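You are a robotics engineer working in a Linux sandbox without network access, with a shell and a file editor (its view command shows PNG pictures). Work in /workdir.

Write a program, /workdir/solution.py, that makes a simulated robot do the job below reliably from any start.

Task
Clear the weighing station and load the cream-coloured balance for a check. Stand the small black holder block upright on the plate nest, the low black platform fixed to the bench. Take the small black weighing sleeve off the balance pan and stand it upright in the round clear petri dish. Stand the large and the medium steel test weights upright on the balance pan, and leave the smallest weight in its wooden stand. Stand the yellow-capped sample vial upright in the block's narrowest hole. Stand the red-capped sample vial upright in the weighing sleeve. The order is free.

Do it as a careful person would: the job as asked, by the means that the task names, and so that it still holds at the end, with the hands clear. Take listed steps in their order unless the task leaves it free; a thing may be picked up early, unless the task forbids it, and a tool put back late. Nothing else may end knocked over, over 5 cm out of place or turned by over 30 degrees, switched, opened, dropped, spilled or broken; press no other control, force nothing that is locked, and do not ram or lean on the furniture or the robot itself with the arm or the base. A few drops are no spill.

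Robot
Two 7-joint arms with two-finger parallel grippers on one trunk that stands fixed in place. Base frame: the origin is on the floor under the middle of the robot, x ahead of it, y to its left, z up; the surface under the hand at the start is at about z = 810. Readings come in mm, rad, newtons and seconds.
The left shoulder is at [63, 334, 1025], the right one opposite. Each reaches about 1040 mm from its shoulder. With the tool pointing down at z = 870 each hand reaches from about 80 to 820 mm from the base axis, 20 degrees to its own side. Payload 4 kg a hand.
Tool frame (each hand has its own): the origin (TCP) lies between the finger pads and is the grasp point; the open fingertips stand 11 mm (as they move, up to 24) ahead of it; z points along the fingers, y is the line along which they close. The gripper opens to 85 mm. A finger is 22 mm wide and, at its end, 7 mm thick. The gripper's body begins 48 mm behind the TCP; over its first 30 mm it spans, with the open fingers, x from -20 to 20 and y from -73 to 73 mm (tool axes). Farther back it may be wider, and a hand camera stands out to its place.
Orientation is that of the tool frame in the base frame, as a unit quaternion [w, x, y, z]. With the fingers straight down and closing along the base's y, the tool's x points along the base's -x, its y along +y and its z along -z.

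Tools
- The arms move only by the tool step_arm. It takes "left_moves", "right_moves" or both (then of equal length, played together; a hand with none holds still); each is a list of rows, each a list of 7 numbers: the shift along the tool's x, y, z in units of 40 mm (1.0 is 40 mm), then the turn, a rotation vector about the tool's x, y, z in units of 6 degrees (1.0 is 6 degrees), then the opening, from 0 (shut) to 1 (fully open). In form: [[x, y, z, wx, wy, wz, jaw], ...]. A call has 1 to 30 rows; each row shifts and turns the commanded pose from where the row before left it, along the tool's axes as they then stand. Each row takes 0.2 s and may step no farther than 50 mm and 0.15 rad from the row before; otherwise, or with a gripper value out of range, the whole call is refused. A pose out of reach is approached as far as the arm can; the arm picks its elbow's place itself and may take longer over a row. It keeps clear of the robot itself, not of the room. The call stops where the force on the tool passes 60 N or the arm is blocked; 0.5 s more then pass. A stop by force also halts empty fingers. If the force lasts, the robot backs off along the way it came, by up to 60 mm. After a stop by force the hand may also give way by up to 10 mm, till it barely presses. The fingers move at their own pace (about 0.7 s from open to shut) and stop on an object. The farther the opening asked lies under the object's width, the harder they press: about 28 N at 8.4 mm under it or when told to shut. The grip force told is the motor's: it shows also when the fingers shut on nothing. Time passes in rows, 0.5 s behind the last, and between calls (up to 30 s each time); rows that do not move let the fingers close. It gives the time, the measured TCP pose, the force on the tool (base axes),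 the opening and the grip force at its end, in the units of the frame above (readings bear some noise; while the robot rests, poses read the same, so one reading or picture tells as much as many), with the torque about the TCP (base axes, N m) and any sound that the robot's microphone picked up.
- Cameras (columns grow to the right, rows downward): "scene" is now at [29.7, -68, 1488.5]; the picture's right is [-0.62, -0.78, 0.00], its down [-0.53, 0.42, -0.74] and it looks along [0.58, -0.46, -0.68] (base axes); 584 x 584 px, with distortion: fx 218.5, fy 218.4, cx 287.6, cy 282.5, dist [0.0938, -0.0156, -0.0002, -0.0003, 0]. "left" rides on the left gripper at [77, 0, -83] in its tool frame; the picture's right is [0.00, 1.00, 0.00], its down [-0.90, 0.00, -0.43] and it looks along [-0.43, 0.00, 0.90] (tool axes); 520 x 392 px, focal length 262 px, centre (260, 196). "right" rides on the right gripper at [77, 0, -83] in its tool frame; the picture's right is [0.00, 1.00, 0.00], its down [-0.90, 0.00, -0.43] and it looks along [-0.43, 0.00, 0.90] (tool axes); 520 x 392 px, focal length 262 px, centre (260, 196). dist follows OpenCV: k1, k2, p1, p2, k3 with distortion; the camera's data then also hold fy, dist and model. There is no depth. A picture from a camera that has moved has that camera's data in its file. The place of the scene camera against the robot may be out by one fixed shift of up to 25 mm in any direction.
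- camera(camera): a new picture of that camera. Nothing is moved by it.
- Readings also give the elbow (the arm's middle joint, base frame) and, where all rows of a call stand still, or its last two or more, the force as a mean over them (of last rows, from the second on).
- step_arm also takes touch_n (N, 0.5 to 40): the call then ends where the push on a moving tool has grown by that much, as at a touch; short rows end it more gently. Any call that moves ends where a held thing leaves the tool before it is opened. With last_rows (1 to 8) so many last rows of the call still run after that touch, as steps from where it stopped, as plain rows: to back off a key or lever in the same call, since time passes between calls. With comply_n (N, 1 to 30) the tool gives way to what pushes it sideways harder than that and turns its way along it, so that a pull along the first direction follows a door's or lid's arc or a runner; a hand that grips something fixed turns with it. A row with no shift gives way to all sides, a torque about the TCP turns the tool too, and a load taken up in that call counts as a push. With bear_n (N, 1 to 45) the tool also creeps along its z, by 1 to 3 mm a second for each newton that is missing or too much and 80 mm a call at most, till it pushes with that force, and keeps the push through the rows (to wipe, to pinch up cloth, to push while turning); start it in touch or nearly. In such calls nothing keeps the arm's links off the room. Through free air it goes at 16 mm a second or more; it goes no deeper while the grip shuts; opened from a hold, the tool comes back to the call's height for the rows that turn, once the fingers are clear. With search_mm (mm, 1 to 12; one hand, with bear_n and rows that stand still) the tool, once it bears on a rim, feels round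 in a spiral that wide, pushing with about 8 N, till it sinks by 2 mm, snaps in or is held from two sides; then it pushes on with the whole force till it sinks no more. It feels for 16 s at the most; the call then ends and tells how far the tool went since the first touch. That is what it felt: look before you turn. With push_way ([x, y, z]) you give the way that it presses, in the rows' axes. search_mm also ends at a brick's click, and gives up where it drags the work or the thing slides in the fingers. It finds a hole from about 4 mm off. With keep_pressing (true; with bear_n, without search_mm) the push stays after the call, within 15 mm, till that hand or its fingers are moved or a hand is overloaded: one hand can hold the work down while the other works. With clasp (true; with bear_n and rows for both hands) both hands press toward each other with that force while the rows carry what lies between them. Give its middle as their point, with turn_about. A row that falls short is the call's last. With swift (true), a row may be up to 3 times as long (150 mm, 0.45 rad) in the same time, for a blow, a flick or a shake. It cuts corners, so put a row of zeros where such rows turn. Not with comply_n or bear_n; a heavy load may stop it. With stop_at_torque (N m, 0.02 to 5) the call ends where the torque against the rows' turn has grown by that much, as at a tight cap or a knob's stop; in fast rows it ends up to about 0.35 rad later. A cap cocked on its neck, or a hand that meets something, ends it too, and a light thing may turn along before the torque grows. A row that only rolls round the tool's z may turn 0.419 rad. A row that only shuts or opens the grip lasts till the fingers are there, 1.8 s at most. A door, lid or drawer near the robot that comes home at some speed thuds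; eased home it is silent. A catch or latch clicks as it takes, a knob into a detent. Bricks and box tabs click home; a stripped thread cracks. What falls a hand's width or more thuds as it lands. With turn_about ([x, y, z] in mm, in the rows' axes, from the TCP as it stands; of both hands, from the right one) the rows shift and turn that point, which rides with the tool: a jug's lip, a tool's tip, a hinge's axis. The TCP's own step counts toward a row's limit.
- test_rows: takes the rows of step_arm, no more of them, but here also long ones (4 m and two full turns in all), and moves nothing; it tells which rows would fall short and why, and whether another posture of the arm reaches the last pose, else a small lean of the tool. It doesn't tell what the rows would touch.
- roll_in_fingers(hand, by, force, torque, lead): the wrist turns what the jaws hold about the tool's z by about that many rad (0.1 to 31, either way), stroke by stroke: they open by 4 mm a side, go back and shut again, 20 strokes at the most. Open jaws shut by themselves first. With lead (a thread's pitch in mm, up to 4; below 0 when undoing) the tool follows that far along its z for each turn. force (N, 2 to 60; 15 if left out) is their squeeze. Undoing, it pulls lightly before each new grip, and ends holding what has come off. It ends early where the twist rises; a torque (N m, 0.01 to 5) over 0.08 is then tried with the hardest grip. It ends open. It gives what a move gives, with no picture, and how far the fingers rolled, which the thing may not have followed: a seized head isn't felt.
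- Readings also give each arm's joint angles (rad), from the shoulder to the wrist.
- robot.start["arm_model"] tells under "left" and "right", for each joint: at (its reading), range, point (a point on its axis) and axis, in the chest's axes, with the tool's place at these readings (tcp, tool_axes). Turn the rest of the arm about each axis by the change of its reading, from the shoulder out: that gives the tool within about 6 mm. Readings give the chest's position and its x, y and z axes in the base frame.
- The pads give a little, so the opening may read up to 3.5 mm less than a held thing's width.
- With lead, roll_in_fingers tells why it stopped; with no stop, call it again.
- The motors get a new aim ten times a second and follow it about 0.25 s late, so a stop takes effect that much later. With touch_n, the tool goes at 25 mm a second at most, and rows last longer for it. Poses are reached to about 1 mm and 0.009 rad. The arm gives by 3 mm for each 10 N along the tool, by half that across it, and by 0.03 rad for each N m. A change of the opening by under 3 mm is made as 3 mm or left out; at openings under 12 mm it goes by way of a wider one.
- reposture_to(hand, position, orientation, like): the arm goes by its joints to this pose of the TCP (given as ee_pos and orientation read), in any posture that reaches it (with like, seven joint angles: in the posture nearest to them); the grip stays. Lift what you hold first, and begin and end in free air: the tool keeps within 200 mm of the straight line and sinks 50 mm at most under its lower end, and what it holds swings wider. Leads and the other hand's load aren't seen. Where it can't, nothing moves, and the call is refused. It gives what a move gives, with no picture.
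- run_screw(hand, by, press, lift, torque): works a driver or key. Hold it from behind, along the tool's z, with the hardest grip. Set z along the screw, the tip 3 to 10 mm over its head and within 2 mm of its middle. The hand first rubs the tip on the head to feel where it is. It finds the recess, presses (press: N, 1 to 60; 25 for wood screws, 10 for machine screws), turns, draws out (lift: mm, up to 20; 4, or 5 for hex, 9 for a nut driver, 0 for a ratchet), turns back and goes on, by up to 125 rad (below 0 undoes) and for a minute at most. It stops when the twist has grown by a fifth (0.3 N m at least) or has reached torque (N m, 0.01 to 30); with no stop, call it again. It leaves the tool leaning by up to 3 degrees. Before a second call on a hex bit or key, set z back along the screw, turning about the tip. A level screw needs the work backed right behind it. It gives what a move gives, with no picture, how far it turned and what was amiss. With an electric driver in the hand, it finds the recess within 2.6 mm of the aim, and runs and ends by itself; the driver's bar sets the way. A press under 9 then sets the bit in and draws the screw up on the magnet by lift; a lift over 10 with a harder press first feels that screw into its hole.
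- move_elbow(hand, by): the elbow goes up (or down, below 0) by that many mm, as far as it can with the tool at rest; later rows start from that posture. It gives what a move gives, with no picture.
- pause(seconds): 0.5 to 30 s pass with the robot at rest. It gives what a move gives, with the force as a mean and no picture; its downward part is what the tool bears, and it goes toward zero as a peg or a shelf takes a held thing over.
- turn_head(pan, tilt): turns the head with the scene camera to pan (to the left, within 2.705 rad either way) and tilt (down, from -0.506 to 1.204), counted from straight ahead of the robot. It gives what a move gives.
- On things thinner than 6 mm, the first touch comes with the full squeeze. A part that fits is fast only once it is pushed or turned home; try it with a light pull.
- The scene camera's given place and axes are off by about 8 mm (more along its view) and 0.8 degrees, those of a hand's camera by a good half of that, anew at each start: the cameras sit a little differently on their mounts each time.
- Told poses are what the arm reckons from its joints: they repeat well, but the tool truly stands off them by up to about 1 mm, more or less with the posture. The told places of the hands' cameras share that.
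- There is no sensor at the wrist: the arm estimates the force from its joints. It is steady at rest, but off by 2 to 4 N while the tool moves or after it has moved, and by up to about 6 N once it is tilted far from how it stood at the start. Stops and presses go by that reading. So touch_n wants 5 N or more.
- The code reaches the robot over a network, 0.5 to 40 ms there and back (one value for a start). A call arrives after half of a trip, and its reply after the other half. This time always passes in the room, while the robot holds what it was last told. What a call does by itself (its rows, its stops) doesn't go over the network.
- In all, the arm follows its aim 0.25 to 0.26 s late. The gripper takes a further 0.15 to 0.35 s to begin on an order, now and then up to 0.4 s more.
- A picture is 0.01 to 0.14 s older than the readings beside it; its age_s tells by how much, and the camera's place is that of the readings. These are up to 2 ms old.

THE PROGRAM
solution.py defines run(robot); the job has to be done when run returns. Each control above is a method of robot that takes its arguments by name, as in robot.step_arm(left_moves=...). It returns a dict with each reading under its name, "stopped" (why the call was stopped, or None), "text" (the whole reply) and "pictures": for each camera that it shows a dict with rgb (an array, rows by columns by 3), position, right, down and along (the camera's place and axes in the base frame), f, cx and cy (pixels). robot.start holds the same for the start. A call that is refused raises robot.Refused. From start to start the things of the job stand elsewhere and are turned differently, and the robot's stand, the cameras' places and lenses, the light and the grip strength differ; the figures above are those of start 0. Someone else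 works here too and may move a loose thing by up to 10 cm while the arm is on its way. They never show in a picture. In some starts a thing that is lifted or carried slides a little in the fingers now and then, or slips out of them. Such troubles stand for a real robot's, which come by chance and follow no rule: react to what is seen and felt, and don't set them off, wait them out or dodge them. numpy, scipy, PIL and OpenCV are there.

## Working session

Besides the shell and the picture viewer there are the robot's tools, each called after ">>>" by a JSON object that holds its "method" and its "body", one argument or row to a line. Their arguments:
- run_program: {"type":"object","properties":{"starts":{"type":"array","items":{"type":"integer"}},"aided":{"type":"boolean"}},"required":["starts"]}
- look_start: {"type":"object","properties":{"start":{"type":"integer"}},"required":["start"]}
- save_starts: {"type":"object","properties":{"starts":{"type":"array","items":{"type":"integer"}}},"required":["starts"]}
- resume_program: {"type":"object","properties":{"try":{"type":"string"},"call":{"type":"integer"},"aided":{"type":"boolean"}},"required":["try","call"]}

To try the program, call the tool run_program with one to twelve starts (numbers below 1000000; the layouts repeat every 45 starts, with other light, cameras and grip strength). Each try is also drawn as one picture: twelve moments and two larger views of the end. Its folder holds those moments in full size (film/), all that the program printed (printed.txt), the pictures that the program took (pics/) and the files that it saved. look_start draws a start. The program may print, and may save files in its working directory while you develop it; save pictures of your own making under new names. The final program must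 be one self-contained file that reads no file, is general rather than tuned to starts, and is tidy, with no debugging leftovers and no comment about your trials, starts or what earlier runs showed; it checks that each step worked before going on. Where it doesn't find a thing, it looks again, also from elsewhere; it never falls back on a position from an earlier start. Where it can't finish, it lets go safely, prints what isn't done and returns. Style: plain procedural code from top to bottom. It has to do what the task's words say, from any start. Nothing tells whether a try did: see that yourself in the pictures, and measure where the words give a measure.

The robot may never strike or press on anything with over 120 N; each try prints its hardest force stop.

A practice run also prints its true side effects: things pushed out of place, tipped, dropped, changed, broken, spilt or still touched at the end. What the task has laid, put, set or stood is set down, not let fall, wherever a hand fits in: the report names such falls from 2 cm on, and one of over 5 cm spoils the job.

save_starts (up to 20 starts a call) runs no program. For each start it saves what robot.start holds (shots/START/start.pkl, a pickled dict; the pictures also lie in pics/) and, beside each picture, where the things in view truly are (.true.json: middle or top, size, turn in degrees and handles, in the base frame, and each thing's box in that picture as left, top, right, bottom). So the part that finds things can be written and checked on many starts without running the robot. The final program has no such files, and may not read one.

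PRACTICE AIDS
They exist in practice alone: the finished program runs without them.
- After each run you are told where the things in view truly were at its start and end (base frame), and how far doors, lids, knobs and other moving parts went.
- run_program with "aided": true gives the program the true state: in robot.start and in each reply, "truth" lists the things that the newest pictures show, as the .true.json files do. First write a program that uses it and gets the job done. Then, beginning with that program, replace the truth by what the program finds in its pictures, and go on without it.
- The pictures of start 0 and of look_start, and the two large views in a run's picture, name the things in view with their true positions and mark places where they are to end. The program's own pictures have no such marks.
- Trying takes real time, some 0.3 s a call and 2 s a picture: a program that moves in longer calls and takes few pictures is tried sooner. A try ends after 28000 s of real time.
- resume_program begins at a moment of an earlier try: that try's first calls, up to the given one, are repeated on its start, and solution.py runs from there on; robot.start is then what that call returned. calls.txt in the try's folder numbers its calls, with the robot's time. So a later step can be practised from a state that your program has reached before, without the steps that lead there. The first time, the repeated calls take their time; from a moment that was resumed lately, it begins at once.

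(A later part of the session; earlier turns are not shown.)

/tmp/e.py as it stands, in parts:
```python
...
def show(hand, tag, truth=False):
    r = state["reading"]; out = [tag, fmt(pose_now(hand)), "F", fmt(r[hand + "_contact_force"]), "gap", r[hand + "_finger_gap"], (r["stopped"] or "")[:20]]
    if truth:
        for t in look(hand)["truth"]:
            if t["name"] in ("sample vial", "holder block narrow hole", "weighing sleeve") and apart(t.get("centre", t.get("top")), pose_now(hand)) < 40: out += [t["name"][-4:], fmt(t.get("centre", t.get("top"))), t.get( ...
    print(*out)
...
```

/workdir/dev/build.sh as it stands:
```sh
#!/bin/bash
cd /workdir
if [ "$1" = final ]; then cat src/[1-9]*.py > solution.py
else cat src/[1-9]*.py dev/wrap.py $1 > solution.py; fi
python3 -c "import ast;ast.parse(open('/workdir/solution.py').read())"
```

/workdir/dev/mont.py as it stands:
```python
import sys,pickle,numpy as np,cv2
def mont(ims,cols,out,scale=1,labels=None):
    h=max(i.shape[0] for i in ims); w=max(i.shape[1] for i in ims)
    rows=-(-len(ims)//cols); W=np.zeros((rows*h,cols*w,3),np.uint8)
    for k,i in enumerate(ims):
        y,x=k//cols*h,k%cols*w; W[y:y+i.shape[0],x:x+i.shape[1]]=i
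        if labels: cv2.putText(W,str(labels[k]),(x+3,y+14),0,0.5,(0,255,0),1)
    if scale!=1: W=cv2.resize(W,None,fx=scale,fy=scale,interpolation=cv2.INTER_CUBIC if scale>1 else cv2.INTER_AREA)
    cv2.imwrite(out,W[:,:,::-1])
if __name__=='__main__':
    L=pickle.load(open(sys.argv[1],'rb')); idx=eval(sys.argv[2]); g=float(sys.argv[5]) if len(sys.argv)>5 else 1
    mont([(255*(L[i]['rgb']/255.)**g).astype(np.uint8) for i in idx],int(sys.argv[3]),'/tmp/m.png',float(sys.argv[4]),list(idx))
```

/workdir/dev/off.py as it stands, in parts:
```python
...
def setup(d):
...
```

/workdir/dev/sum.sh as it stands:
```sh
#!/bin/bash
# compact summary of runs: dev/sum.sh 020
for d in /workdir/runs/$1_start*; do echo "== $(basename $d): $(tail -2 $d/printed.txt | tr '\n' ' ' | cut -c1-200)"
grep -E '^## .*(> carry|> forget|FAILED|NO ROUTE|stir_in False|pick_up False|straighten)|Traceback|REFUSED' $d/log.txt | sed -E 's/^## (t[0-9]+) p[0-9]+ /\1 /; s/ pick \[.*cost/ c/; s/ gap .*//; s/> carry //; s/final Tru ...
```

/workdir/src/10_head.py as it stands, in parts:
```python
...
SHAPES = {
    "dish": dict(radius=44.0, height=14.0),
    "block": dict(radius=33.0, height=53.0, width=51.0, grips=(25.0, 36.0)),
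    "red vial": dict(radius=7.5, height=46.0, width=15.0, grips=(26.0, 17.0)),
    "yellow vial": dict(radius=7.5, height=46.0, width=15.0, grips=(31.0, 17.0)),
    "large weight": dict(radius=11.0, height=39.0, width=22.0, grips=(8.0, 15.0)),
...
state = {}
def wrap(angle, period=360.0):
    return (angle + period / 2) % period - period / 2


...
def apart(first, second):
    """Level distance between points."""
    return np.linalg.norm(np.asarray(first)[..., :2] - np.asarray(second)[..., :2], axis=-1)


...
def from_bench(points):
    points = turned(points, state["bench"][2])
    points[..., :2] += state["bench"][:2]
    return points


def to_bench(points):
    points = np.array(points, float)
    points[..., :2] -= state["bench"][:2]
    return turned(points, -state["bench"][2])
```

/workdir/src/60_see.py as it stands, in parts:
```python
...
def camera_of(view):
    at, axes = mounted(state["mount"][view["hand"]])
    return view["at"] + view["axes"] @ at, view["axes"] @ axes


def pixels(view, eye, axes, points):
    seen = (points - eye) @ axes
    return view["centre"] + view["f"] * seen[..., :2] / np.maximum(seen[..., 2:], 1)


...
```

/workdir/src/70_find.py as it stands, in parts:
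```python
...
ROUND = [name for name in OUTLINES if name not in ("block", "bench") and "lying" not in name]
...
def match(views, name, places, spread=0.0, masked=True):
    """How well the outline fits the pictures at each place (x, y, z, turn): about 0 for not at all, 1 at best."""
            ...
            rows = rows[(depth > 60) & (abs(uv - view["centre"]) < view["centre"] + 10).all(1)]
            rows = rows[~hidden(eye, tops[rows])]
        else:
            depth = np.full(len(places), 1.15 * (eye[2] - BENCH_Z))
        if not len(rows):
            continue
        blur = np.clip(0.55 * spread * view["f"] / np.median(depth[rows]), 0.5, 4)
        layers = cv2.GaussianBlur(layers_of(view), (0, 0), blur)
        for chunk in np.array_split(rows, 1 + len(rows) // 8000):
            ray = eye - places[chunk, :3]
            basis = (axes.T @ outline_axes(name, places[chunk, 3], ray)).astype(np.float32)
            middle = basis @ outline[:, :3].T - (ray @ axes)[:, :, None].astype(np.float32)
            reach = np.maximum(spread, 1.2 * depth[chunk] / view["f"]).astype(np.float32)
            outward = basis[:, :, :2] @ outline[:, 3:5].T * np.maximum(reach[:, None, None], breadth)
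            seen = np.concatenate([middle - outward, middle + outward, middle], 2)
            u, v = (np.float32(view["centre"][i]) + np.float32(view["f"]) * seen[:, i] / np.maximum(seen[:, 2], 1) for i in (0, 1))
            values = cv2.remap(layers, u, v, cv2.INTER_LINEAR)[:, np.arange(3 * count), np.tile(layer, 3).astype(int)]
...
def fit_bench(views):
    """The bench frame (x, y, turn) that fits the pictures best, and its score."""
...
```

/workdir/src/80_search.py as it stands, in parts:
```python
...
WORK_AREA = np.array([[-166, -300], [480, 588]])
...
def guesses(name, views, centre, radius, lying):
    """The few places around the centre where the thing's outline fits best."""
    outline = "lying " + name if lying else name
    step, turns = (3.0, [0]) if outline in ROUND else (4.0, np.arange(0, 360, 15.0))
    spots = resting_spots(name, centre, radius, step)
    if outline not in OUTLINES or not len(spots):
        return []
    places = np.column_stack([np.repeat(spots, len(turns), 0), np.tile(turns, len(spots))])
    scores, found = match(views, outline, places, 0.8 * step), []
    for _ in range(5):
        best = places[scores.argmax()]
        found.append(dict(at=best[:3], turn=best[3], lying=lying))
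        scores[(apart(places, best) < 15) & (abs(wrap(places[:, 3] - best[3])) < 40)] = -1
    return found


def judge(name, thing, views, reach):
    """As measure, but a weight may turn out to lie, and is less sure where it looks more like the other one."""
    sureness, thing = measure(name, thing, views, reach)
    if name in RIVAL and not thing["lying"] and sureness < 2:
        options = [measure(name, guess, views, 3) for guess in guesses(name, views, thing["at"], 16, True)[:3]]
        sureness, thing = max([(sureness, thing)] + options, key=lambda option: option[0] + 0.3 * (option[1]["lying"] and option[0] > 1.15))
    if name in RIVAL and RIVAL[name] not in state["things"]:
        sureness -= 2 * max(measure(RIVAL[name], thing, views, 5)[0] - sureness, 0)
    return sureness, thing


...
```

>>> {"method": "run_program", "body": {
  "starts": [39,42,29,14,17,18,24,26,27,21,3,5],
  "aided": true
}}

```text
start 39: the program ran to its end; ended at 520 s after 290 calls; force stops 0; side effects: none; picture: runs/020_start39/film.png
truly, at the start (base frame, mm): vial holder block middle [783.0, -199.0, 836.0], turned -54.0 degrees; plate nest top [786.0, -296.0, 839.0], turned 45.0 degrees; weighing sleeve top [667.0, 228.0, 871.0], turned -80.0 degrees; petri dish top [1005.0, -154.0, 814.0], turned 167.0 degrees; hundred gram test weight middle [486.0, -15.0, 829.0], turned 131.0 degrees; weighing pan top [668.0, 240.0, 868.0], turned 45.0 degrees; fifty gram test weight middle [547.0, -16.0, 825.0], turned 103.0 degrees; sample vial middle [1096.0, -234.0, 833.0], turned -5.0 degrees; holder block narrow hole top [786.0, -181.0, 835.0], turned -54.0 degrees; sample vial middle [469.0, -80.0, 833.0], turned -45.0 degrees; vial cap middle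 [478.0, 135.0, 946.0], turned -69.0 degrees; vial cap middle [465.0, 121.0, 946.0], turned -44.0 degrees; vial cap middle [451.0, 107.0, 946.0], turned -13.0 degrees; vial cap middle [436.0, 92.0, 946.0], turned -8.0 degrees; vial cap middle [493.0, 121.0, 946.0], turned -91.0 degrees; vial cap middle [422.0, 78.0, 946.0], turned -150.0 degrees
truly, at the end (base frame, mm): vial holder block middle [786.0, -295.0, 865.0], turned -88.0 degrees; plate nest top [786.0, -296.0, 839.0], turned 45.0 degrees; weighing sleeve top [1006.0, -153.0, 817.0], turned -172.0 degrees; petri dish top [1005.0, -154.0, 814.0], turned 167.0 degrees; hundred gram test weight middle [649.0, 236.0, 887.0], turned 78.0 degrees; weighing pan top [668.0, 240.0, 867.0], turned 45.0 degrees; fifty gram test weight middle [673.0, 260.0, 882.0], turned 64.0 degrees; sample vial middle [1096.0, -234.0, 833.0], turned -5.0 degrees; holder block narrow hole top [799.0, -282.0, 864.0], turned -88.0 degrees; sample vial middle [1005.0, -154.0, 840.0], turned -156.0 degrees; barrier belt middle [145.0, 713.0, 929.0], its own corners [[-156.0, 1005.0, 905.0], [447.0, 421.0, 905.0], [447.0, 421.0, 955.0], [-156.0, 1005.0, 955.0]], 8% lying open; barrier belt middle [366.0, 981.0, 929.0], its own corners [[84.0, 1252.0, 905.0], [648.0, 710.0, 905.0], [648.0, 710.0, 955.0], [84.0, 1252.0, 955.0]], 8% lying open; mains switch middle [442.0, -755.0, 862.0], turned to 90.0 degrees (shut 0.0, open 90.0)
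truly, parts that move: rear clamp jaw slides from -1 (shut) to 3 (open) mm: -1.1 at the start, -1.1 to -1.1 on the way, -1.1 at the end; front clamp jaw slides from -1 (shut) to 3 (open) mm: -1.1 at the start, -1.1 to -1.1 on the way, -1.1 at the end; emergency stop slides from 0 (shut) to 6 (open) mm: 0 at the start, 0 to 0 on the way, 0 at the end; shaker run key slides from 0 (shut) to 2 (open) mm: -0 at the start, -0 to -0 on the way, -0 at the end; air pump switch turns from 0 (shut) to 90 (open) degrees: 0 at the start, 0 to 0 on the way, 0 at the end; shaker heat dial turns from -60 (shut) to 60 (open) degrees: -60 at the start, -60 to -60 on the way, -60 at the end; clamp valve turns from 0 (shut) to 90 (open) degrees: 0 at the start, 0 to 0 on the way, 0 at the end; shaker speed dial turns from -60 (shut) to 60 (open) degrees: -60 at the start, -60 to -60 on the way, -60 at the end
Not done: yellow vial is not in its place.
sim 520 s, cpu 78 s, 48 pictures, tries 0110111

start 42: the program ran to its end; ended at 908 s after 485 calls; force stops 0; side effects: none; picture: runs/020_start42/film.png
truly, at the start (base frame, mm): vial holder block middle [671.0, 162.0, 836.0], turned 50.0 degrees; plate nest top [786.0, -226.0, 839.0], turned 45.0 degrees; weighing sleeve top [676.0, 327.0, 871.0], turned 117.0 degrees; hundred gram test weight middle [416.0, 35.0, 829.0], turned 47.0 degrees; weighing pan top [668.0, 310.0, 868.0], turned 45.0 degrees; fifty gram test weight middle [348.0, 11.0, 825.0], turned 71.0 degrees; sample vial middle [1030.0, -14.0, 833.0], turned 104.0 degrees; holder block narrow hole top [653.0, 161.0, 835.0], turned 50.0 degrees; sample vial middle [537.0, 223.0, 833.0], turned -139.0 degrees; vial cap middle [478.0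, 206.0, 946.0], turned -69.0 degrees; vial cap middle [465.0, 192.0, 946.0], turned -44.0 degrees; vial cap middle [493.0, 191.0, 946.0], turned -91.0 degrees; vial cap middle [451.0, 177.0, 946.0], turned -13.0 degrees; glass vial middle [478.0, 206.0, 926.0], turned -69.0 degrees; vial cap middle [507.0, 178.0, 946.0], turned -120.0 degrees; vial cap middle [436.0, 163.0, 946.0], turned -8.0 degrees
truly, at the end (base frame, mm): vial holder block middle [787.0, -223.0, 865.0], turned 49.0 degrees; plate nest top [786.0, -226.0, 839.0], turned 45.0 degrees; weighing sleeve top [975.0, -164.0, 817.0], turned 75.0 degrees; petri dish top [974.0, -164.0, 814.0], turned -7.0 degrees; hundred gram test weight middle [689.0, 317.0, 887.0], turned 16.0 degrees; weighing pan top [668.0, 310.0, 867.0], turned 45.0 degrees; fifty gram test weight middle [648.0, 306.0, 882.0], turned 166.0 degrees; sample vial middle [769.0, -224.0, 887.0], turned 89.0 degrees; holder block narrow hole top [769.0, -224.0, 864.0], turned 49.0 degrees; sample vial middle [537.0, 223.0, 833.0], turned -139.0 degrees; barrier belt middle [145.0, 784.0, 929.0], its own corners [[-156.0, 1076.0, 905.0], [447.0, 492.0, 905.0], [447.0, 492.0, 955.0], [-156.0, 1076.0, 955.0]], 8% lying open; barrier belt middle [366.0, 1052.0, 929.0], its own corners [[84.0, 1323.0, 905.0], [648.0, 781.0, 905.0], [648.0, 781.0, 955.0], [84.0, 1323.0, 955.0]], 8% lying open; mains switch middle [442.0, -684.0, 862.0], turned to 90.0 degrees (shut 0.0, open 90.0)
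truly, parts that move: balance calibrate key slides from 0 (shut) to 2 (open) mm: -0 at the start, -0 to -0 on the way, -0 at the end; balance power key slides from 0 (shut) to 2 (open) mm: -0 at the start, -0 to -0 on the way, -0 at the end; rear clamp jaw slides from -1 (shut) to 3 (open) mm: -1.1 at the start, -1.1 to -1.1 on the way, -1.1 at the end; emergency stop slides from 0 (shut) to 6 (open) mm: 0 at the start, 0 to 0 on the way, 0 at the end; clamp valve turns from 0 (shut) to 90 (open) degrees: 0 at the start, 0 to 0 on the way, 0 at the end; shaker run key slides from 0 (shut) to 2 (open) mm: -0 at the start, -0 to -0 on the way, -0 at the end; air pump switch turns from 0 (shut) to 90 (open) degrees: 0 at the start, 0 to 0 on the way, 0 at the end; front clamp jaw slides from -1 (shut) to 3 (open) mm: -1.1 at the start, -1.1 to -1.1 on the way, -1.1 at the end
Not done: red vial is not in its place.
sim 908 s, cpu 106 s, 84 pictures, tries 0192111

start 29: the simulator could not run this start; take another

start 14: the program did not end by itself; ended at 116 s after 77 calls; force stops 0; side effects: none; picture: runs/020_start14/film.png
truly, at the start (base frame, mm): vial holder block middle [767.0, -371.0, 836.0], turned 84.0 degrees; plate nest top [396.0, -716.0, 839.0], turned 0.0 degrees; weighing sleeve top [701.0, -234.0, 871.0], turned 102.0 degrees; petri dish top [788.0, -587.0, 814.0], turned 140.0 degrees; hundred gram test weight middle [257.0, -483.0, 829.0], turned 152.0 degrees; weighing pan top [692.0, -253.0, 868.0], turned 0.0 degrees; fifty gram test weight middle [276.0, -352.0, 825.0], turned 7.0 degrees; sample vial middle [616.0, -844.0, 833.0], turned 53.0 degrees; holder block narrow hole top [752.0, -382.0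, 835.0], turned 84.0 degrees; sample vial middle [353.0, -372.0, 833.0], turned 34.0 degrees; glass vial middle [387.0, -599.0, 962.0], turned 30.0 degrees; rear clamp jaw middle [387.0, -577.0, 925.0], slid to -1.1 (shut -1.0, open 3.0); front clamp jaw middle [387.0, -620.0, 925.0], slid to -1.1 (shut -1.0, open 3.0); vial clamp module middle [387.0, -592.0, 875.0], turned 0.0 degrees; air hose middle [442.0, -486.0, 838.0]; clamp sensor lead middle [426.0, -485.0, 821.0]
truly, at the end (base frame, mm): vial holder block middle [767.0, -371.0, 836.0], turned 84.0 degrees; weighing sleeve top [701.0, -234.0, 871.0], turned 102.0 degrees; petri dish top [788.0, -587.0, 814.0], turned 140.0 degrees; hundred gram test weight middle [257.0, -483.0, 829.0], turned 152.0 degrees; weighing pan top [692.0, -253.0, 868.0], turned 0.0 degrees; fifty gram test weight middle [276.0, -352.0, 825.0], turned 7.0 degrees; sample vial middle [616.0, -844.0, 833.0], turned 53.0 degrees; holder block narrow hole top [752.0, -382.0, 835.0], turned 84.0 degrees; sample vial middle [353.0, -372.0, 833.0], turned 34.0 degrees; petri dish middle [788.0, -587.0, 817.0], turned 140.0 degrees; balance cable middle [870.0, -342.0, 954.0]; shaker lead tail middle [504.0, -412.0, 816.0]; shaker lead tail middle [496.0, -411.0, 816.0]; shaker lead middle [527.0, -312.0, 854.0]; air hose middle [442.0, -486.0, 838.0]; shaker lead middle [515.0, -305.0, 841.0]
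truly, parts that move: rear clamp jaw slides from -1 (shut) to 3 (open) mm: -1.1 at the start, -1.1 to -1.1 on the way, -1.1 at the end; front clamp jaw slides from -1 (shut) to 3 (open) mm: -1.1 at the start, -1.1 to -1.1 on the way, -1.1 at the end; clamp valve turns from 0 (shut) to 90 (open) degrees: 0 at the start, 0 to 0 on the way, 0 at the end; air pump switch turns from 0 (shut) to 90 (open) degrees: 0 at the start, 0 to 0 on the way, 0 at the end; emergency stop slides from 0 (shut) to 6 (open) mm: 0 at the start, 0 to 0 on the way, 0 at the end; balance power key slides from 0 (shut) to 2 (open) mm: -0 at the start, -0 to -0 on the way, -0 at the end; balance calibrate key slides from 0 (shut) to 2 (open) mm: -0 at the start, -0 to -0 on the way, -0 at the end; balance tare key slides from 0 (shut) to 2 (open) mm: -0 at the start, -0 to -0 on the way, -0 at the end

start 17: the simulator could not run this start; take another

start 18: the simulator could not run this start; take another

start 24: the simulator could not run this start; take another

start 26: the program ran to its end; ended at 1088 s after 612 calls; force stops 0; side effects: none; picture: runs/020_start26/film.png
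truly, at the start (base frame, mm): vial holder block middle [684.0, -479.0, 836.0], turned -1.0 degrees; plate nest top [346.0, -716.0, 839.0], turned 0.0 degrees; weighing sleeve top [627.0, -249.0, 871.0], turned -173.0 degrees; petri dish top [703.0, -622.0, 814.0], turned 96.0 degrees; hundred gram test weight middle [234.0, -250.0, 829.0], turned 96.0 degrees; weighing pan top [642.0, -253.0, 868.0], turned 0.0 degrees; fifty gram test weight middle [341.0, -303.0, 825.0], turned 90.0 degrees; sample vial middle [683.0, -767.0, 833.0], turned -162.0 degrees; holder block narrow hole top [672.0, -465.0, 835.0], turned -1.0 degrees; sample vial middle [273.0, -329.0, 833.0], turned -145.0 degrees; glass vial middle [337.0, -599.0, 962.0], turned 30.0 degrees; rear clamp jaw middle [337.0, -577.0, 925.0], slid to -1.1 (shut -1.0, open 3.0); front clamp jaw middle [337.0, -620.0, 925.0], slid to -1.1 (shut -1.0, open 3.0); vial cap middle [434.0, -193.0, 946.0], turned -114.0 degrees; vial cap middle [414.0, -193.0, 946.0], turned -89.0 degrees; vial cap middle [434.0, -213.0, 946.0], turned -136.0 degrees
truly, at the end (base frame, mm): vial holder block middle [345.0, -714.0, 865.0], turned -39.0 degrees; plate nest top [346.0, -716.0, 839.0], turned 0.0 degrees; weighing sleeve top [696.0, -632.0, 817.0], turned 157.0 degrees; petri dish top [704.0, -622.0, 814.0], turned 96.0 degrees; hundred gram test weight middle [659.0, -243.0, 887.0], turned 126.0 degrees; weighing pan top [642.0, -253.0, 867.0], turned 0.0 degrees; fifty gram test weight middle [624.0, -260.0, 882.0], turned 46.0 degrees; sample vial middle [344.0, -695.0, 887.0], turned -158.0 degrees; holder block narrow hole top [344.0, -695.0, 864.0], turned -39.0 degrees; sample vial middle [696.0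, -632.0, 840.0], turned 156.0 degrees; emergency stop middle [35.0, -719.0, 899.0], slid to 0.0 (shut 0.0, open 6.0); glass vial middle [337.0, -599.0, 962.0], turned 30.0 degrees; front clamp jaw middle [337.0, -620.0, 925.0], slid to -1.1 (shut -1.0, open 3.0); clamp valve middle [32.0, -795.0, 862.0], turned to 0.0 degrees (shut 0.0, open 90.0); sample vial middle [180.0, -915.0, 836.0], turned 19.0 degrees; sample vial middle [140.0, -915.0, 836.0], turned -12.0 degrees
truly, parts that move: rear clamp jaw slides from -1 (shut) to 3 (open) mm: -1.1 at the start, -1.1 to -1.1 on the way, -1.1 at the end; front clamp jaw slides from -1 (shut) to 3 (open) mm: -1.1 at the start, -1.1 to -1.1 on the way, -1.1 at the end; emergency stop slides from 0 (shut) to 6 (open) mm: 0 at the start, 0 to 0 on the way, 0 at the end; clamp valve turns from 0 (shut) to 90 (open) degrees: 0 at the start, 0 to 0 on the way, 0 at the end; balance calibrate key slides from 0 (shut) to 2 (open) mm: -0 at the start, -0 to -0 on the way, -0 at the end; balance tare key slides from 0 (shut) to 2 (open) mm: -0 at the start, -0 to -0 on the way, -0 at the end; balance power key slides from 0 (shut) to 2 (open) mm: -0 at the start, -0 to -0 on the way, -0 at the end
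Everything is in its place.
sim 1088 s, cpu 103 s, 80 pictures, tries 0132131

start 27: the simulator could not run this start; take another

start 21: the simulator could not run this start; take another

start 3: the simulator could not run this start; take another

start 5: the simulator could not run this start; take another
```

```bash
cd /workdir; free -m; ls runs | grep 020; cat runs/020_start14/printed.txt | tail -5; tail -3 runs/020_start14/calls.txt; ls runs/020_start14; dev/sum.sh 020; df -h . | tail -1
```

```text
               total        used        free      shared  buff/cache   available
Mem:            3984         355        3595          13         256        3628
Swap:              0           0           0
020_start14
020_start17
020_start18
020_start21
020_start24
020_start26
020_start27
020_start29
020_start3
020_start39
020_start42
020_start5
75 115.2 s move_elbow
76 116.2 s pause
77 116.2 s camera
calls.txt
film
film.png
log.txt
pics
printed.txt
solution.py
== 020_start14: 

== 020_start17: 
t14 > straighten_arm left;
== 020_start18: 

== 020_start21: 

== 020_start24: 
t22 > straighten_arm right;
== 020_start26: Everything is in its place. sim 1088 s, cpu 103 s, 80 pictures, tries 0132131 
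t174 sleeve right c 0.03 ;t222 block right c 0.08 ;t267 yellow vial right c 0.55 ;t314 < stir_in False -0.11;t348 < stir_in False -0.21;t376 large weight left c 1.30 ;t440 medium weight right c 2.14 ;t464 > forget medium weight;t464 < pick_up False 32.30;t464 > forget medium weight;t493 red vial right c 2.70 ;t563 < stir_in False 0.44;t599 < stir_in False 2.69;t607 > forget sleeve;t636 > forget red vial;t666 red vial right c 0.10 ;t804 yellow vial right c 1.14 ;t872 red vial right c 0.07 ;t938 medium weight right c 2.38 ;t945 > forget medium weight;t945 < pick_up False 32.30;t945 > forget medium weight;t971 medium weight right c 2.79 ;
== 020_start27: 

== 020_start29: 

== 020_start3: 

== 020_start39: Not done: yellow vial is not in its place. sim 520 s, cpu 78 s, 48 pictures, tries 0110111 
t137 sleeve right c 1.61 ;t206 > straighten_arm right;t234 medium weight right c 0.58 ;t292 large weight right c 0.50 ;t343 red vial right c 2.73 ;t422 block right c 5.54 ;
== 020_start42: Not done: red vial is not in its place. sim 908 s, cpu 106 s, 84 pictures, tries 0192111 
t126 yellow vial left c 8.19 ASIDE;t172 > straighten_arm left;t202 sleeve right c 0.97 ;t284 large weight left c 0.64 ;t352 medium weight left c 0.30 ;t401 block right c 1.69 ;t463 yellow vial right c 0.53 ;t536 red vial left c 31.95 ASIDE;t568 < pick_up False 23.70;t568 > forget red vial;t580 red vial left c 24.80 ASIDE;t597 < pick_up False 24.40;t597 > forget red vial;t613 red vial left c 29.23 ASIDE;t633 < pick_up False 23.70;t633 > forget red vial;t646 red vial left c 29.48 ASIDE;t658 < pick_up False 24.40;t658 > forget red vial;t674 red vial left c 30.38 ASIDE;t696 < pick_up False 23.70;t696 > forget red vial;t709 red vial left c 31.52 ASIDE;t722 < pick_up False 23.70;t722 > forget red vial;t737 red vial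 left c 34.22 ASIDE;t758 < pick_up False 23.90;t758 > forget red vial;t770 red vial left c 31.68 ASIDE;t783 < pick_up False 24.40;t783 > forget red vial;t798 red vial left c 34.35 ASIDE;t822 < pick_up False 23.90;t822 > forget red vial;
== 020_start5: 

/dev/vda        252G  3.0G   79G   4% /
```

```bash
cd /workdir; dmesg 2>/dev/null | grep -i -E 'oom|killed' | tail -5 | cut -c1-220; for s in 17 18 21 24 27 29 3 5; do echo $s $(ls runs/020_start$s | tr '\n' ' ') $(tail -1 runs/020_start$s/log.txt | cut -c1-80); done
cat > dev/mem.py <<'EOF'
import resource
def rss(t): print(t, resource.getrusage(resource.RUSAGE_SELF).ru_maxrss//1024,'MB',flush=True)
exec(open('/workdir/dev/off.py').read()); rss('import')
V=setup('/workdir/runs/020_start39'); rss('setup')
t=time.time(); fit_bench(V[4:7]); rss('bench'); print(time.time()-t)
state['lost']={}
for n in SHAPES:
    t=time.time(); guesses(n,V[7:19],from_bench(WORK_AREA.mean(0)),560,False); rss(n+' %.1f'%(time.time()-t))
t=time.time(); guesses('red vial',V[7:19],from_bench(WORK_AREA.mean(0)),560,True); rss('lying %.1f'%(time.time()-t))
EOF
python3 dev/mem.py
```

```text
17 log.txt pics printed.txt solution.py ## t111 p18 < identify dish True
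18 log.txt pics printed.txt solution.py ## t121 p20 < identify dish True
21 log.txt pics printed.txt solution.py ## t76 p18 < identify dish True
24 log.txt pics printed.txt solution.py ## t106 p18 < identify dish True
27 log.txt pics printed.txt solution.py ## t103 p20 < identify yellow vial True
29 log.txt pics printed.txt solution.py ## t108 p18 < identify dish True
3 log.txt pics printed.txt solution.py ## t101 p22 < identify dish False
5 log.txt pics printed.txt solution.py ## t105 p20 < identify dish True
import 95 MB
setup 257 MB
bench 257 MB
0.957425594329834
dish 1.9 271 MB
block 24.5 436 MB
red vial 1.2 436 MB
yellow vial 1.2 436 MB
large weight 1.2 436 MB
medium weight 1.3 436 MB
sleeve 1.2 436 MB
lying 17.9 436 MB
```

```bash
cd /workdir; python3 - <<'EOF'
p='src/70_find.py'; s=open(p).read()
s=s.replace("1 + len(rows) // 8000","1 + len(rows) // 1000")
open(p,'w').write(s)
p='src/80_search.py'; s=open(p).read()
old=s[s.index('    places = np.column_stack([np.repeat(spots'):s.index('def judge')]
new='''    scores = np.array([match(views, outline, np.insert(spots, 3, turn, 1), 0.8 * step) for turn in turns])
    found = []
    for _ in range(5):
        row, column = np.unravel_index(scores.argmax(), scores.shape)
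        found.append(dict(at=spots[column], turn=turns[row], lying=lying))
        scores[np.ix_(abs(wrap(turns - turns[row])) < 40, apart(spots, spots[column]) < 15)] = -1
    return found


'''
s=s.replace(old,new).replace("(3.0, [0]) if outline in ROUND","(3.0, np.zeros(1)) if outline in ROUND")
open(p,'w').write(s)
EOF
python3 dev/mem.py; grep -A400 "carry red vial" runs/020_start42/log.txt | grep -vE '^(left|right)_' | sed 's/q \[[^]]*\]//' | head -42 | cut -c1-210
```

```text
import 95 MB
setup 258 MB
bench 258 MB
0.7221195697784424
dish 1.5 258 MB
block 21.9 258 MB
red vial 1.3 258 MB
yellow vial 1.4 258 MB
large weight 1.3 258 MB
medium weight 1.6 258 MB
sleeve 1.5 258 MB
lying 16.7 258 MB
## t536 p44 > carry red vial left pick [545.2,237.0,857.8,-122.7,30.0] place [690.7,155.9,857.8,-46.2,30.0] cost 31.95 final False gap 24.00
292 step l 4 t539.1 [189.9,812.9,1199.8] F [-0.9,0.0,0.5] gap 23.7 0.0   
293 step r 10 t542.0 [552.9,-259.2,1200.0] F [0.6,-2.7,0.2] gap 29.3 0.0   
294 step r 8 t544.4 [478.4,-606.4,1200.1] F [-1.1,-1.4,1.3] gap 29.3 0.1   
295 step r 8 t547.5 [191.2,-811.4,1201.7] F [0.1,-1.7,0.3] gap 29.3 0.1   
296 step l 8 t549.8 [473.1,611.8,1199.1] F [-1.4,-1.0,0.9] gap 23.7 0.1   
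297 step l 8 t552.1 [558.9,277.2,1201.7] F [-1.7,0.5,-0.6] gap 23.7 0.1   
298 step l 20 t556.9 [570.2,275.1,938.0] F [0.1,-0.2,1.1] gap 23.7 0.1   
## t558 p45   measure red vial views 1 r 7 sure 2.76 bench [138.3,492.4,810.0] shift [1.1,-0.2] err[0.2,-0.6] 
## t558 p45   measure red vial views 1 r 7 sure 2.76 bench [138.3,492.4,810.0] shift [0.0,0.0] err[0.2,-0.6] 
301 step l 14 t561.8 [547.1,236.1,891.8] F [1.8,0.2,1.4] gap 23.7 0.0   
## t563 p46   measure red vial views 1 r 7 sure 2.58 bench [138.0,492.6,810.0] shift [-0.4,0.0] err[-0.2,-0.6] 
## t563 p46   measure red vial views 2 r 7 sure 2.96 bench [138.1,492.5,810.0] shift [0.1,0.0] err[-0.1,-0.6] 
304 step l 2 t564.4 [545.9,236.7,892.1] F [2.1,-0.1,0.6] gap 23.7 0.1   
305 step l 10 t566.1 [546.6,237.2,886.7] F [0.5,1.5,1.2] gap 23.7 0.1  stopped in row 5 (left hand): the force on the tool changed by as much as was asked; the commanded pose now li 
306 step l 4 t567.6 [545.8,236.7,921.3] F [0.9,-1.1,-1.2] gap 23.7 0.0   
## t568 p46 < pick_up False 23.70
## t568 p46 > forget red vial
## t568 p46 > search_around [138.1,492.5,825.0] ['red vial']
307 step l 10 t570.4 [499.0,283.0,969.7] F [0.3,-1.8,-0.6] gap 23.7 0.1   
308 step l 4 t572.7 [499.0,283.3,969.4] F [0.3,-1.7,-0.6] gap 85.3 0.1   
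311 step l 1 t575.3 [498.6,282.8,981.0] F [-0.3,-1.5,-0.4] gap 85.3 0.1   
312 step l 13 t578.6 [547.9,222.6,986.4] F [-0.4,-0.6,1.7] gap 85.3 0.0   
## t580 p48   measure red vial views 2 r 3 sure 2.95 bench [138.5,492.5,810.0] shift [0.2,0.2] err[0.2,-0.4] 
## t580 p48 < identify red vial True
## t580 p48   measure medium weight views 2 r 7 sure 2.17 bench [275.6,474.1,868.0] shift [-1.4,0.4] err[-0.5,0.2] 
## t580 p48 > carry red vial left pick [546.4,237.0,857.8,57.3,-30.0] place [692.4,129.9,857.8,-126.2,-30.0] cost 24.80 final False gap 24.00
315 step l 4 t584.1 [548.5,222.7,986.5] F [-0.3,-0.7,1.9] gap 24.4 0.1   
316 step l 13 t587.5 [546.2,236.8,936.9] F [-1.4,-1.8,-0.5] gap 24.4 0.0   
## t589 p49   measure red vial views 1 r 7 sure 2.24 bench [138.3,492.9,810.0] shift [-0.4,0.1] err[-0.2,-0.2] 
## t589 p49   measure red vial views 1 r 7 sure 2.24 bench [138.3,492.9,810.0] shift [0.0,0.0] err[-0.2,-0.2] 
319 step l 10 t591.6 [546.2,236.6,892.3] F [-0.9,0.8,0.2] gap 24.4 0.0   
## t593 p50   measure red vial views 1 r 7 sure 2.06 bench [137.7,492.5,810.0] shift [-0.1,-0.6] err[-0.3,-0.9] 
## t593 p50   measure red vial views 2 r 7 sure 2.37 bench [138.2,492.8,810.0] shift [0.1,0.5] err[-0.2,-0.4] 
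322 step l 2 t594.2 [546.1,236.9,892.3] F [-0.7,0.4,-0.4] gap 24.4 0.1   
323 step l 10 t596.0 [547.1,237.5,886.3] F [0.6,1.5,1.3] gap 24.4 0.1  stopped in row 5 (left hand): the force on the tool changed by as much as was asked; the commanded pose now li 
324 step l 4 t597.4 [546.0,236.8,921.2] F [-0.7,-0.4,-0.1] gap 24.4 0.2   
## t597 p50 < pick_up False 24.40
## t597 p50 > forget red vial
## t597 p50 > search_around [138.2,492.8,825.0] ['red vial']
325 step l 25 t603.3 [498.8,282.0,970.1] F [-1.1,0.0,-0.6] gap 24.4 0.0   
326 step l 4 t605.7 [499.0,282.1,969.9] F [-0.9,-0.3,-0.4] gap 84.8 0.1   
```

```bash
cd /workdir; cat > dev/show.py <<'EOF'
import sys; sys.path.insert(0,'/workdir/dev')
from data import *; from mont import mont
d=sys.argv[1]; idx=eval(sys.argv[2]); cols=int(sys.argv[3]); sc=float(sys.argv[4]) if len(sys.argv)>4 else 1
files=sorted((f for f in glob.glob(d+'/pics/*.png') if not os.path.basename(f).startswith('000_')),key=lambda f:int(os.path.basename(f).split('_')[0]))
mont([(255*(cv2.imread(files[i])[:,:,::-1]/255.)**.8).astype(np.uint8) for i in idx],cols,'/tmp/m.png',sc,list(idx))
EOF
python3 dev/show.py runs/020_start42 "[45,46,47,48,49,50]" 3 1; grep -E "carry red|stopped in row" runs/020_start42/log.txt | sed 's/q \[[^]]*\]//' | tail -20 | cut -c1-130
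```

```text
283 step r 21 t525.5 [762.9,-228.3,920.9] F [0.1,-2.4,-0.4] gap 14.4 24.0  stopped in row 20 (right hand): the force on the tool c
286 step r 8 t529.9 [763.6,-228.3,920.9] F [0.3,-2.8,-0.3] gap 14.4 23.7  stopped in row 6 (right hand): the force on the tool cha
## t536 p44 > carry red vial left pick [545.2,237.0,857.8,-122.7,30.0] place [690.7,155.9,857.8,-46.2,30.0] cost 31.95 final False
305 step l 10 t566.1 [546.6,237.2,886.7] F [0.5,1.5,1.2] gap 23.7 0.1  stopped in row 5 (left hand): the force on the tool changed
## t580 p48 > carry red vial left pick [546.4,237.0,857.8,57.3,-30.0] place [692.4,129.9,857.8,-126.2,-30.0] cost 24.80 final Fals
323 step l 10 t596.0 [547.1,237.5,886.3] F [0.6,1.5,1.3] gap 24.4 0.1  stopped in row 5 (left hand): the force on the tool changed
## t613 p52 > carry red vial left pick [546.2,236.6,857.8,-122.7,30.0] place [690.7,155.9,857.8,-46.2,30.0] cost 29.23 final False
341 step l 10 t631.7 [546.5,237.4,887.0] F [0.4,0.7,2.2] gap 23.7 0.1  stopped in row 5 (left hand): the force on the tool changed
## t646 p56 > carry red vial left pick [546.2,236.7,857.8,57.3,-30.0] place [692.4,129.9,857.8,-126.2,-30.0] cost 29.48 final Fals
355 step l 11 t657.2 [546.0,236.9,907.2] F [0.4,0.4,1.0] gap 24.4 0.2  stopped in row 10 (left hand): the force on the tool change
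## t674 p59 > carry red vial left pick [546.1,236.8,857.8,-122.7,30.0] place [690.7,155.9,857.8,-46.2,30.0] cost 30.38 final False
374 step l 10 t694.8 [547.8,236.9,886.2] F [-0.5,1.0,0.8] gap 23.7 0.0  stopped in row 5 (left hand): the force on the tool change
## t709 p63 > carry red vial left pick [546.1,236.8,857.8,57.3,-30.0] place [692.4,129.9,857.8,-126.2,-30.0] cost 31.52 final Fals
388 step l 10 t720.5 [546.1,237.2,907.1] F [0.7,0.6,2.0] gap 23.9 0.6  stopped in row 9 (left hand): the force on the tool changed
## t737 p66 > carry red vial left pick [545.9,236.8,857.8,-122.7,30.0] place [690.7,155.9,857.8,-46.2,30.0] cost 34.22 final False
406 step l 10 t756.1 [546.0,236.5,887.1] F [0.1,0.7,3.5] gap 23.7 0.0  stopped in row 5 (left hand): the force on the tool changed
## t770 p70 > carry red vial left pick [546.4,236.8,857.8,57.3,-30.0] place [692.4,129.9,857.8,-126.2,-30.0] cost 31.68 final Fals
420 step l 11 t781.8 [546.3,237.1,906.6] F [1.0,0.4,1.8] gap 24.4 0.3  stopped in row 10 (left hand): the force on the tool change
## t798 p73 > carry red vial left pick [546.2,236.7,857.8,-122.7,30.0] place [690.7,155.9,857.8,-46.2,30.0] cost 34.35 final False
439 step l 10 t820.4 [546.7,236.4,886.5] F [0.8,-0.2,1.3] gap 24.4 0.0  stopped in row 5 (left hand): the force on the tool change
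```

View /tmp/m.png

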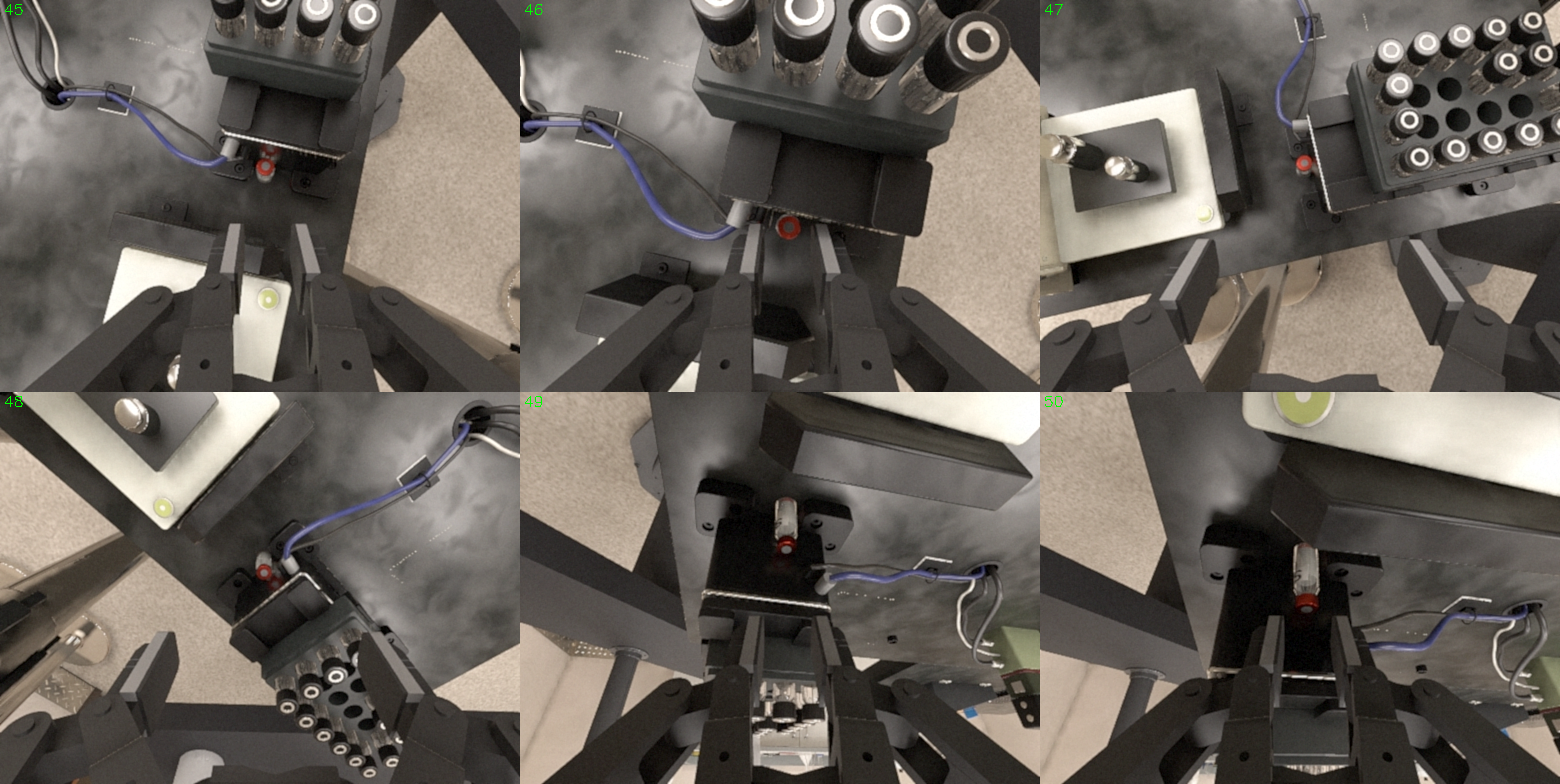

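```bash
cd /workdir; cat dev/fix.py | head -30; cat > /tmp/t.py <<'EOF'
exec(open('/workdir/dev/off.py').read())
V=setup('/workdir/runs/020_start42'); print(state['bench'])
ims=[]
for i in (45,46,47,48,49,50):
    v=V[i]; eye,axes=camera_of(v); c=pixels(v,eye,axes,from_bench([138,480,865.])); k=4
    M=np.array([[k,0,260-k*c[0]],[0,k,260-k*c[1]]]); im=cv2.warpAffine(v['rgb'],M,(520,520),flags=cv2.INTER_CUBIC); im=(255*(im/255.)**.55).astype(np.uint8)
    def P(p): return tuple(np.round((pixels(v,eye,axes,from_bench(np.array(p,float)))-c)*k+260).astype(int).tolist())
    for a,b in [((131,459,905),(131,542,905)),((131,459,905),(131,459,810)),((131,542,905),(131,542,810)),((131,459,810),(131,542,810)),((133,467,878),(152,464,880)),((152,464,880),(148,430,874))]: cv2.line(im,P(a),P(b),(0,255,0),1)
    ims.append(im); print(i,c, to_bench(eye))
mont(ims,3,'/tmp/m.png')
for t in V[47]['truth']:
    if 'shaker' in t['name'] or 'lead' in t['name']: print(t['name'],to_bench(np.array(t.get('centre',t.get('top')),float)),t.get('size'),t.get('foot_top_z'),t.get('yaw'),t.get('tilt'))
EOF
python3 /tmp/t.py
```

```text
exec(open('/workdir/dev/off.py').read())
def draw(v,c,half,size=512,boxes=None,g=.55):
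    eye,axes=camera_of(v); c=from_bench(c); uv=pixels(v,eye,axes,c); k=size/2/(half*v['f']/((c-eye)@axes[:,2]))
    im=cv2.warpAffine(v['rgb'],np.array([[k,0,size/2-k*uv[0]],[0,k,size/2-k*uv[1]]]),(size,size),flags=cv2.INTER_CUBIC); im=(255*(im/255.)**g).astype(np.uint8)
    Q=lambda p: tuple(np.round(((pixels(v,eye,axes,from_bench(p))-uv)*k+size/2)*4).astype(int).tolist())
    for i,(x0,x1,y0,y1,t) in enumerate(boxes if boxes is not None else []):
        C=[(x0,y0),(x1,y0),(x1,y1),(x0,y1)]; col=[(255,0,0),(0,255,0),(0,255,255),(255,255,0),(255,0,255),(255,128,0)][i%6]
        for a,b in zip(C,C[1:]+C[:1]): cv2.line(im,Q([*a,t]),Q([*b,t]),col,1,cv2.LINE_AA,2)
    cv2.putText(im,str(to_bench(eye).round().astype(int).tolist()),(5,size-6),0,.45,(255,255,0))
    return im
[ 786.21 -224.3    44.83]
45 [248.84 159.07] [ 177.48  498.19 1052.88]
46 [246.52 222.39] [ 133.43  486.29 1006.47]
47 [261.85 145.96] [ 153.66  539.62 1084.11]
48 [275.29 175.35] [ 205.37  435.74 1074.39]
49 [285.2  170.97] [262.1 524.7 973.8]
50 [288.87 233.24] [262.04 523.95 929.78]
```

View /tmp/m.png

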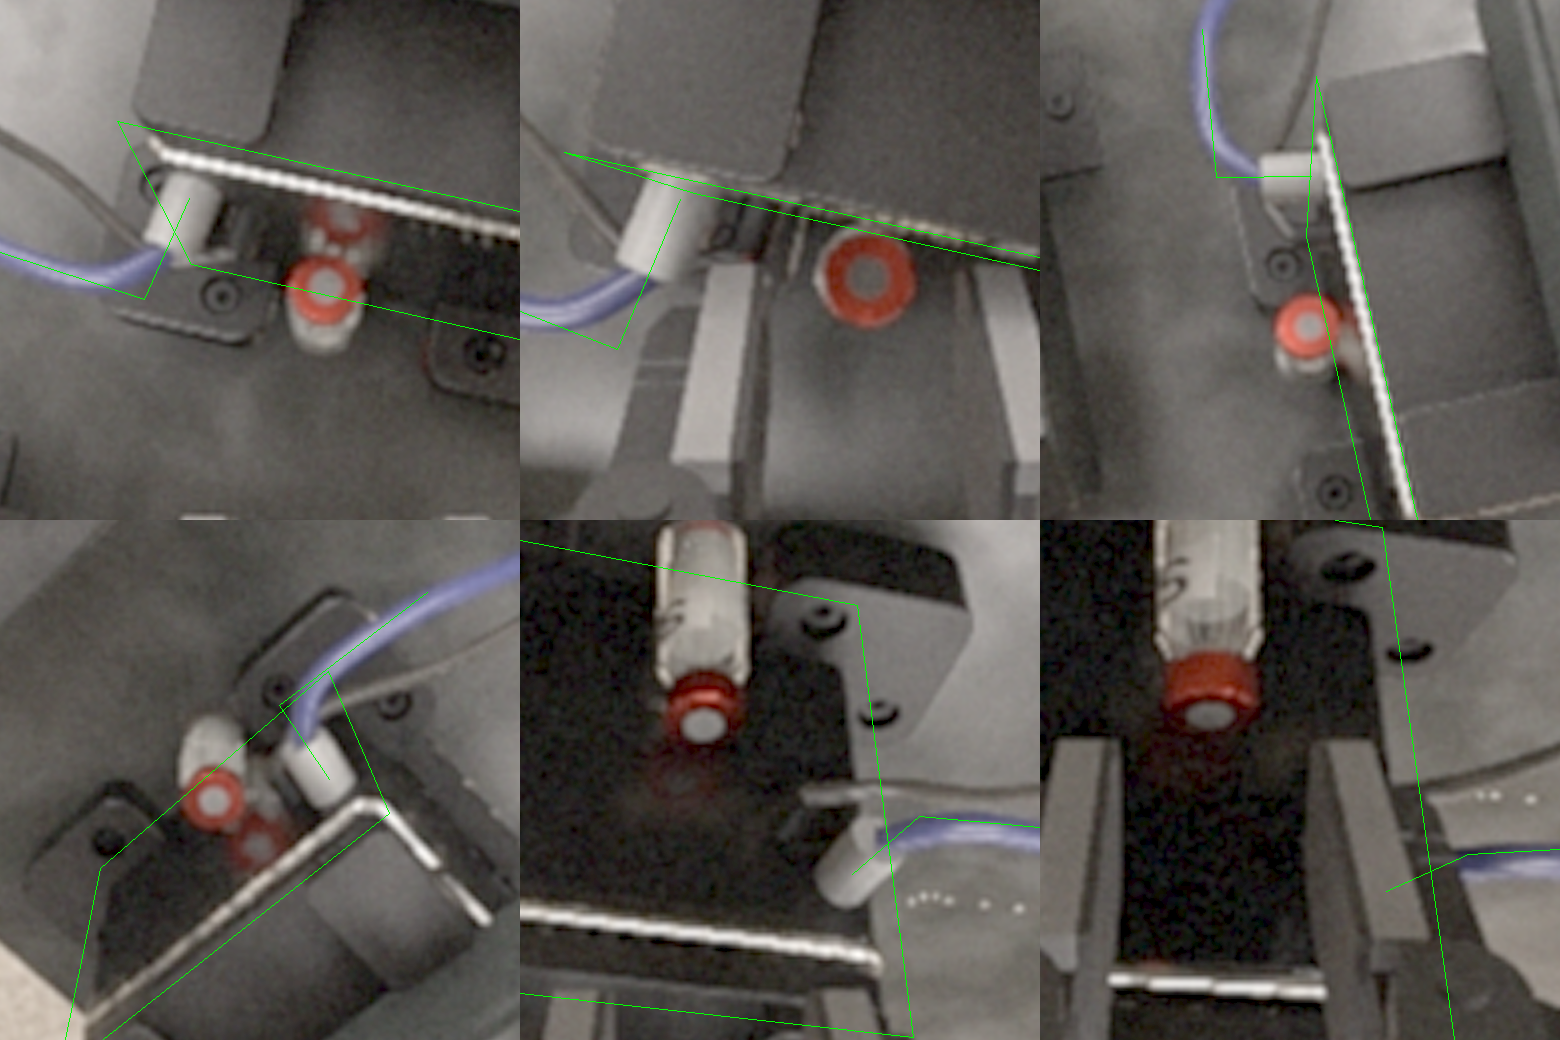

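```bash
cd /workdir; cat > /tmp/t.py <<'EOF'
exec(open('/workdir/dev/off.py').read())
V=setup('/workdir/runs/020_start42')
def tri(obs):
    def r(p): return np.concatenate([(pixels(V[i],*camera_of(V[i]),from_bench(p))-pixels(V[i],*camera_of(V[i]),from_bench([138,480,865.])))*4+260-np.array(uv) for i,uv in obs.items()])
    s=least_squares(r,[138,480,865.]); return s.x, np.abs(s.fun).max()
print('corner',tri({45:(160,157),47:(283,135),48:(362,283),49:(360,440)}))
print('plug end',tri({45:(168,248),46:(130,265),47:(222,176),48:(300,228),49:(368,322)}))
print('thin end',tri({47:(252,232),49:(283,275),45:(235,258)}))
print('thin elbow',tri({47:(228,205),49:(320,275),45:(200,262)}))
print('cap',tri({45:(325,289),46:(350,279),47:(268,327),48:(213,278),49:(185,207),50:(165,195)}))
print('screw',tri({45:(222,296),47:(242,266),48:(278,172),49:(305,102),50:(308,47)}))
EOF
python3 /tmp/t.py; sed -n '/^304 /,/^306 /p' runs/020_start42/log.txt | cut -c1-400; grep -E "^(304|305|322|323|355) " runs/020_start42/calls.txt | cut -c1-300
```

```text
corner (array([130.74, 463.44, 891.9 ]), np.float64(5.803871859164417))
plug end (array([142.12, 465.39, 878.21]), np.float64(5.717632460825598))
thin end (array([138.91, 475.86, 868.21]), np.float64(5.900812261007786))
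thin elbow (array([141.85, 470.29, 869.72]), np.float64(8.29487134193198))
cap (array([138.5 , 492.83, 856.45]), np.float64(4.648923480836629))
screw (array([139.86, 470.11, 827.38]), np.float64(1.5647179501057735))
304 step l 2 t564.4 [545.9,236.7,892.1] F [2.1,-0.1,0.6] gap 23.7 0.1 q [-0.2,0.8,-0.3,1.3,-0.2,1.3,2.2]  
305 step l 10 t566.1 [546.6,237.2,886.7] F [0.5,1.5,1.2] gap 23.7 0.1 q [-0.2,0.8,-0.3,1.3,-0.2,1.3,2.2] stopped in row 5 (left hand): the force on the tool changed by as much as was asked; the commanded pose now li 
306 step l 4 t567.6 [545.8,236.7,921.3] F [0.9,-1.1,-1.2] gap 23.7 0.0 q [-0.2,0.8,-0.3,1.3,-0.2,1.4,2.2]  
304 564.4 s step_arm
305 566.1 s step_arm
322 594.2 s step_arm
323 596.0 s step_arm
355 657.2 s step_arm
```

```bash
cd /workdir; dev/build.sh
```

```text
(no output)
```

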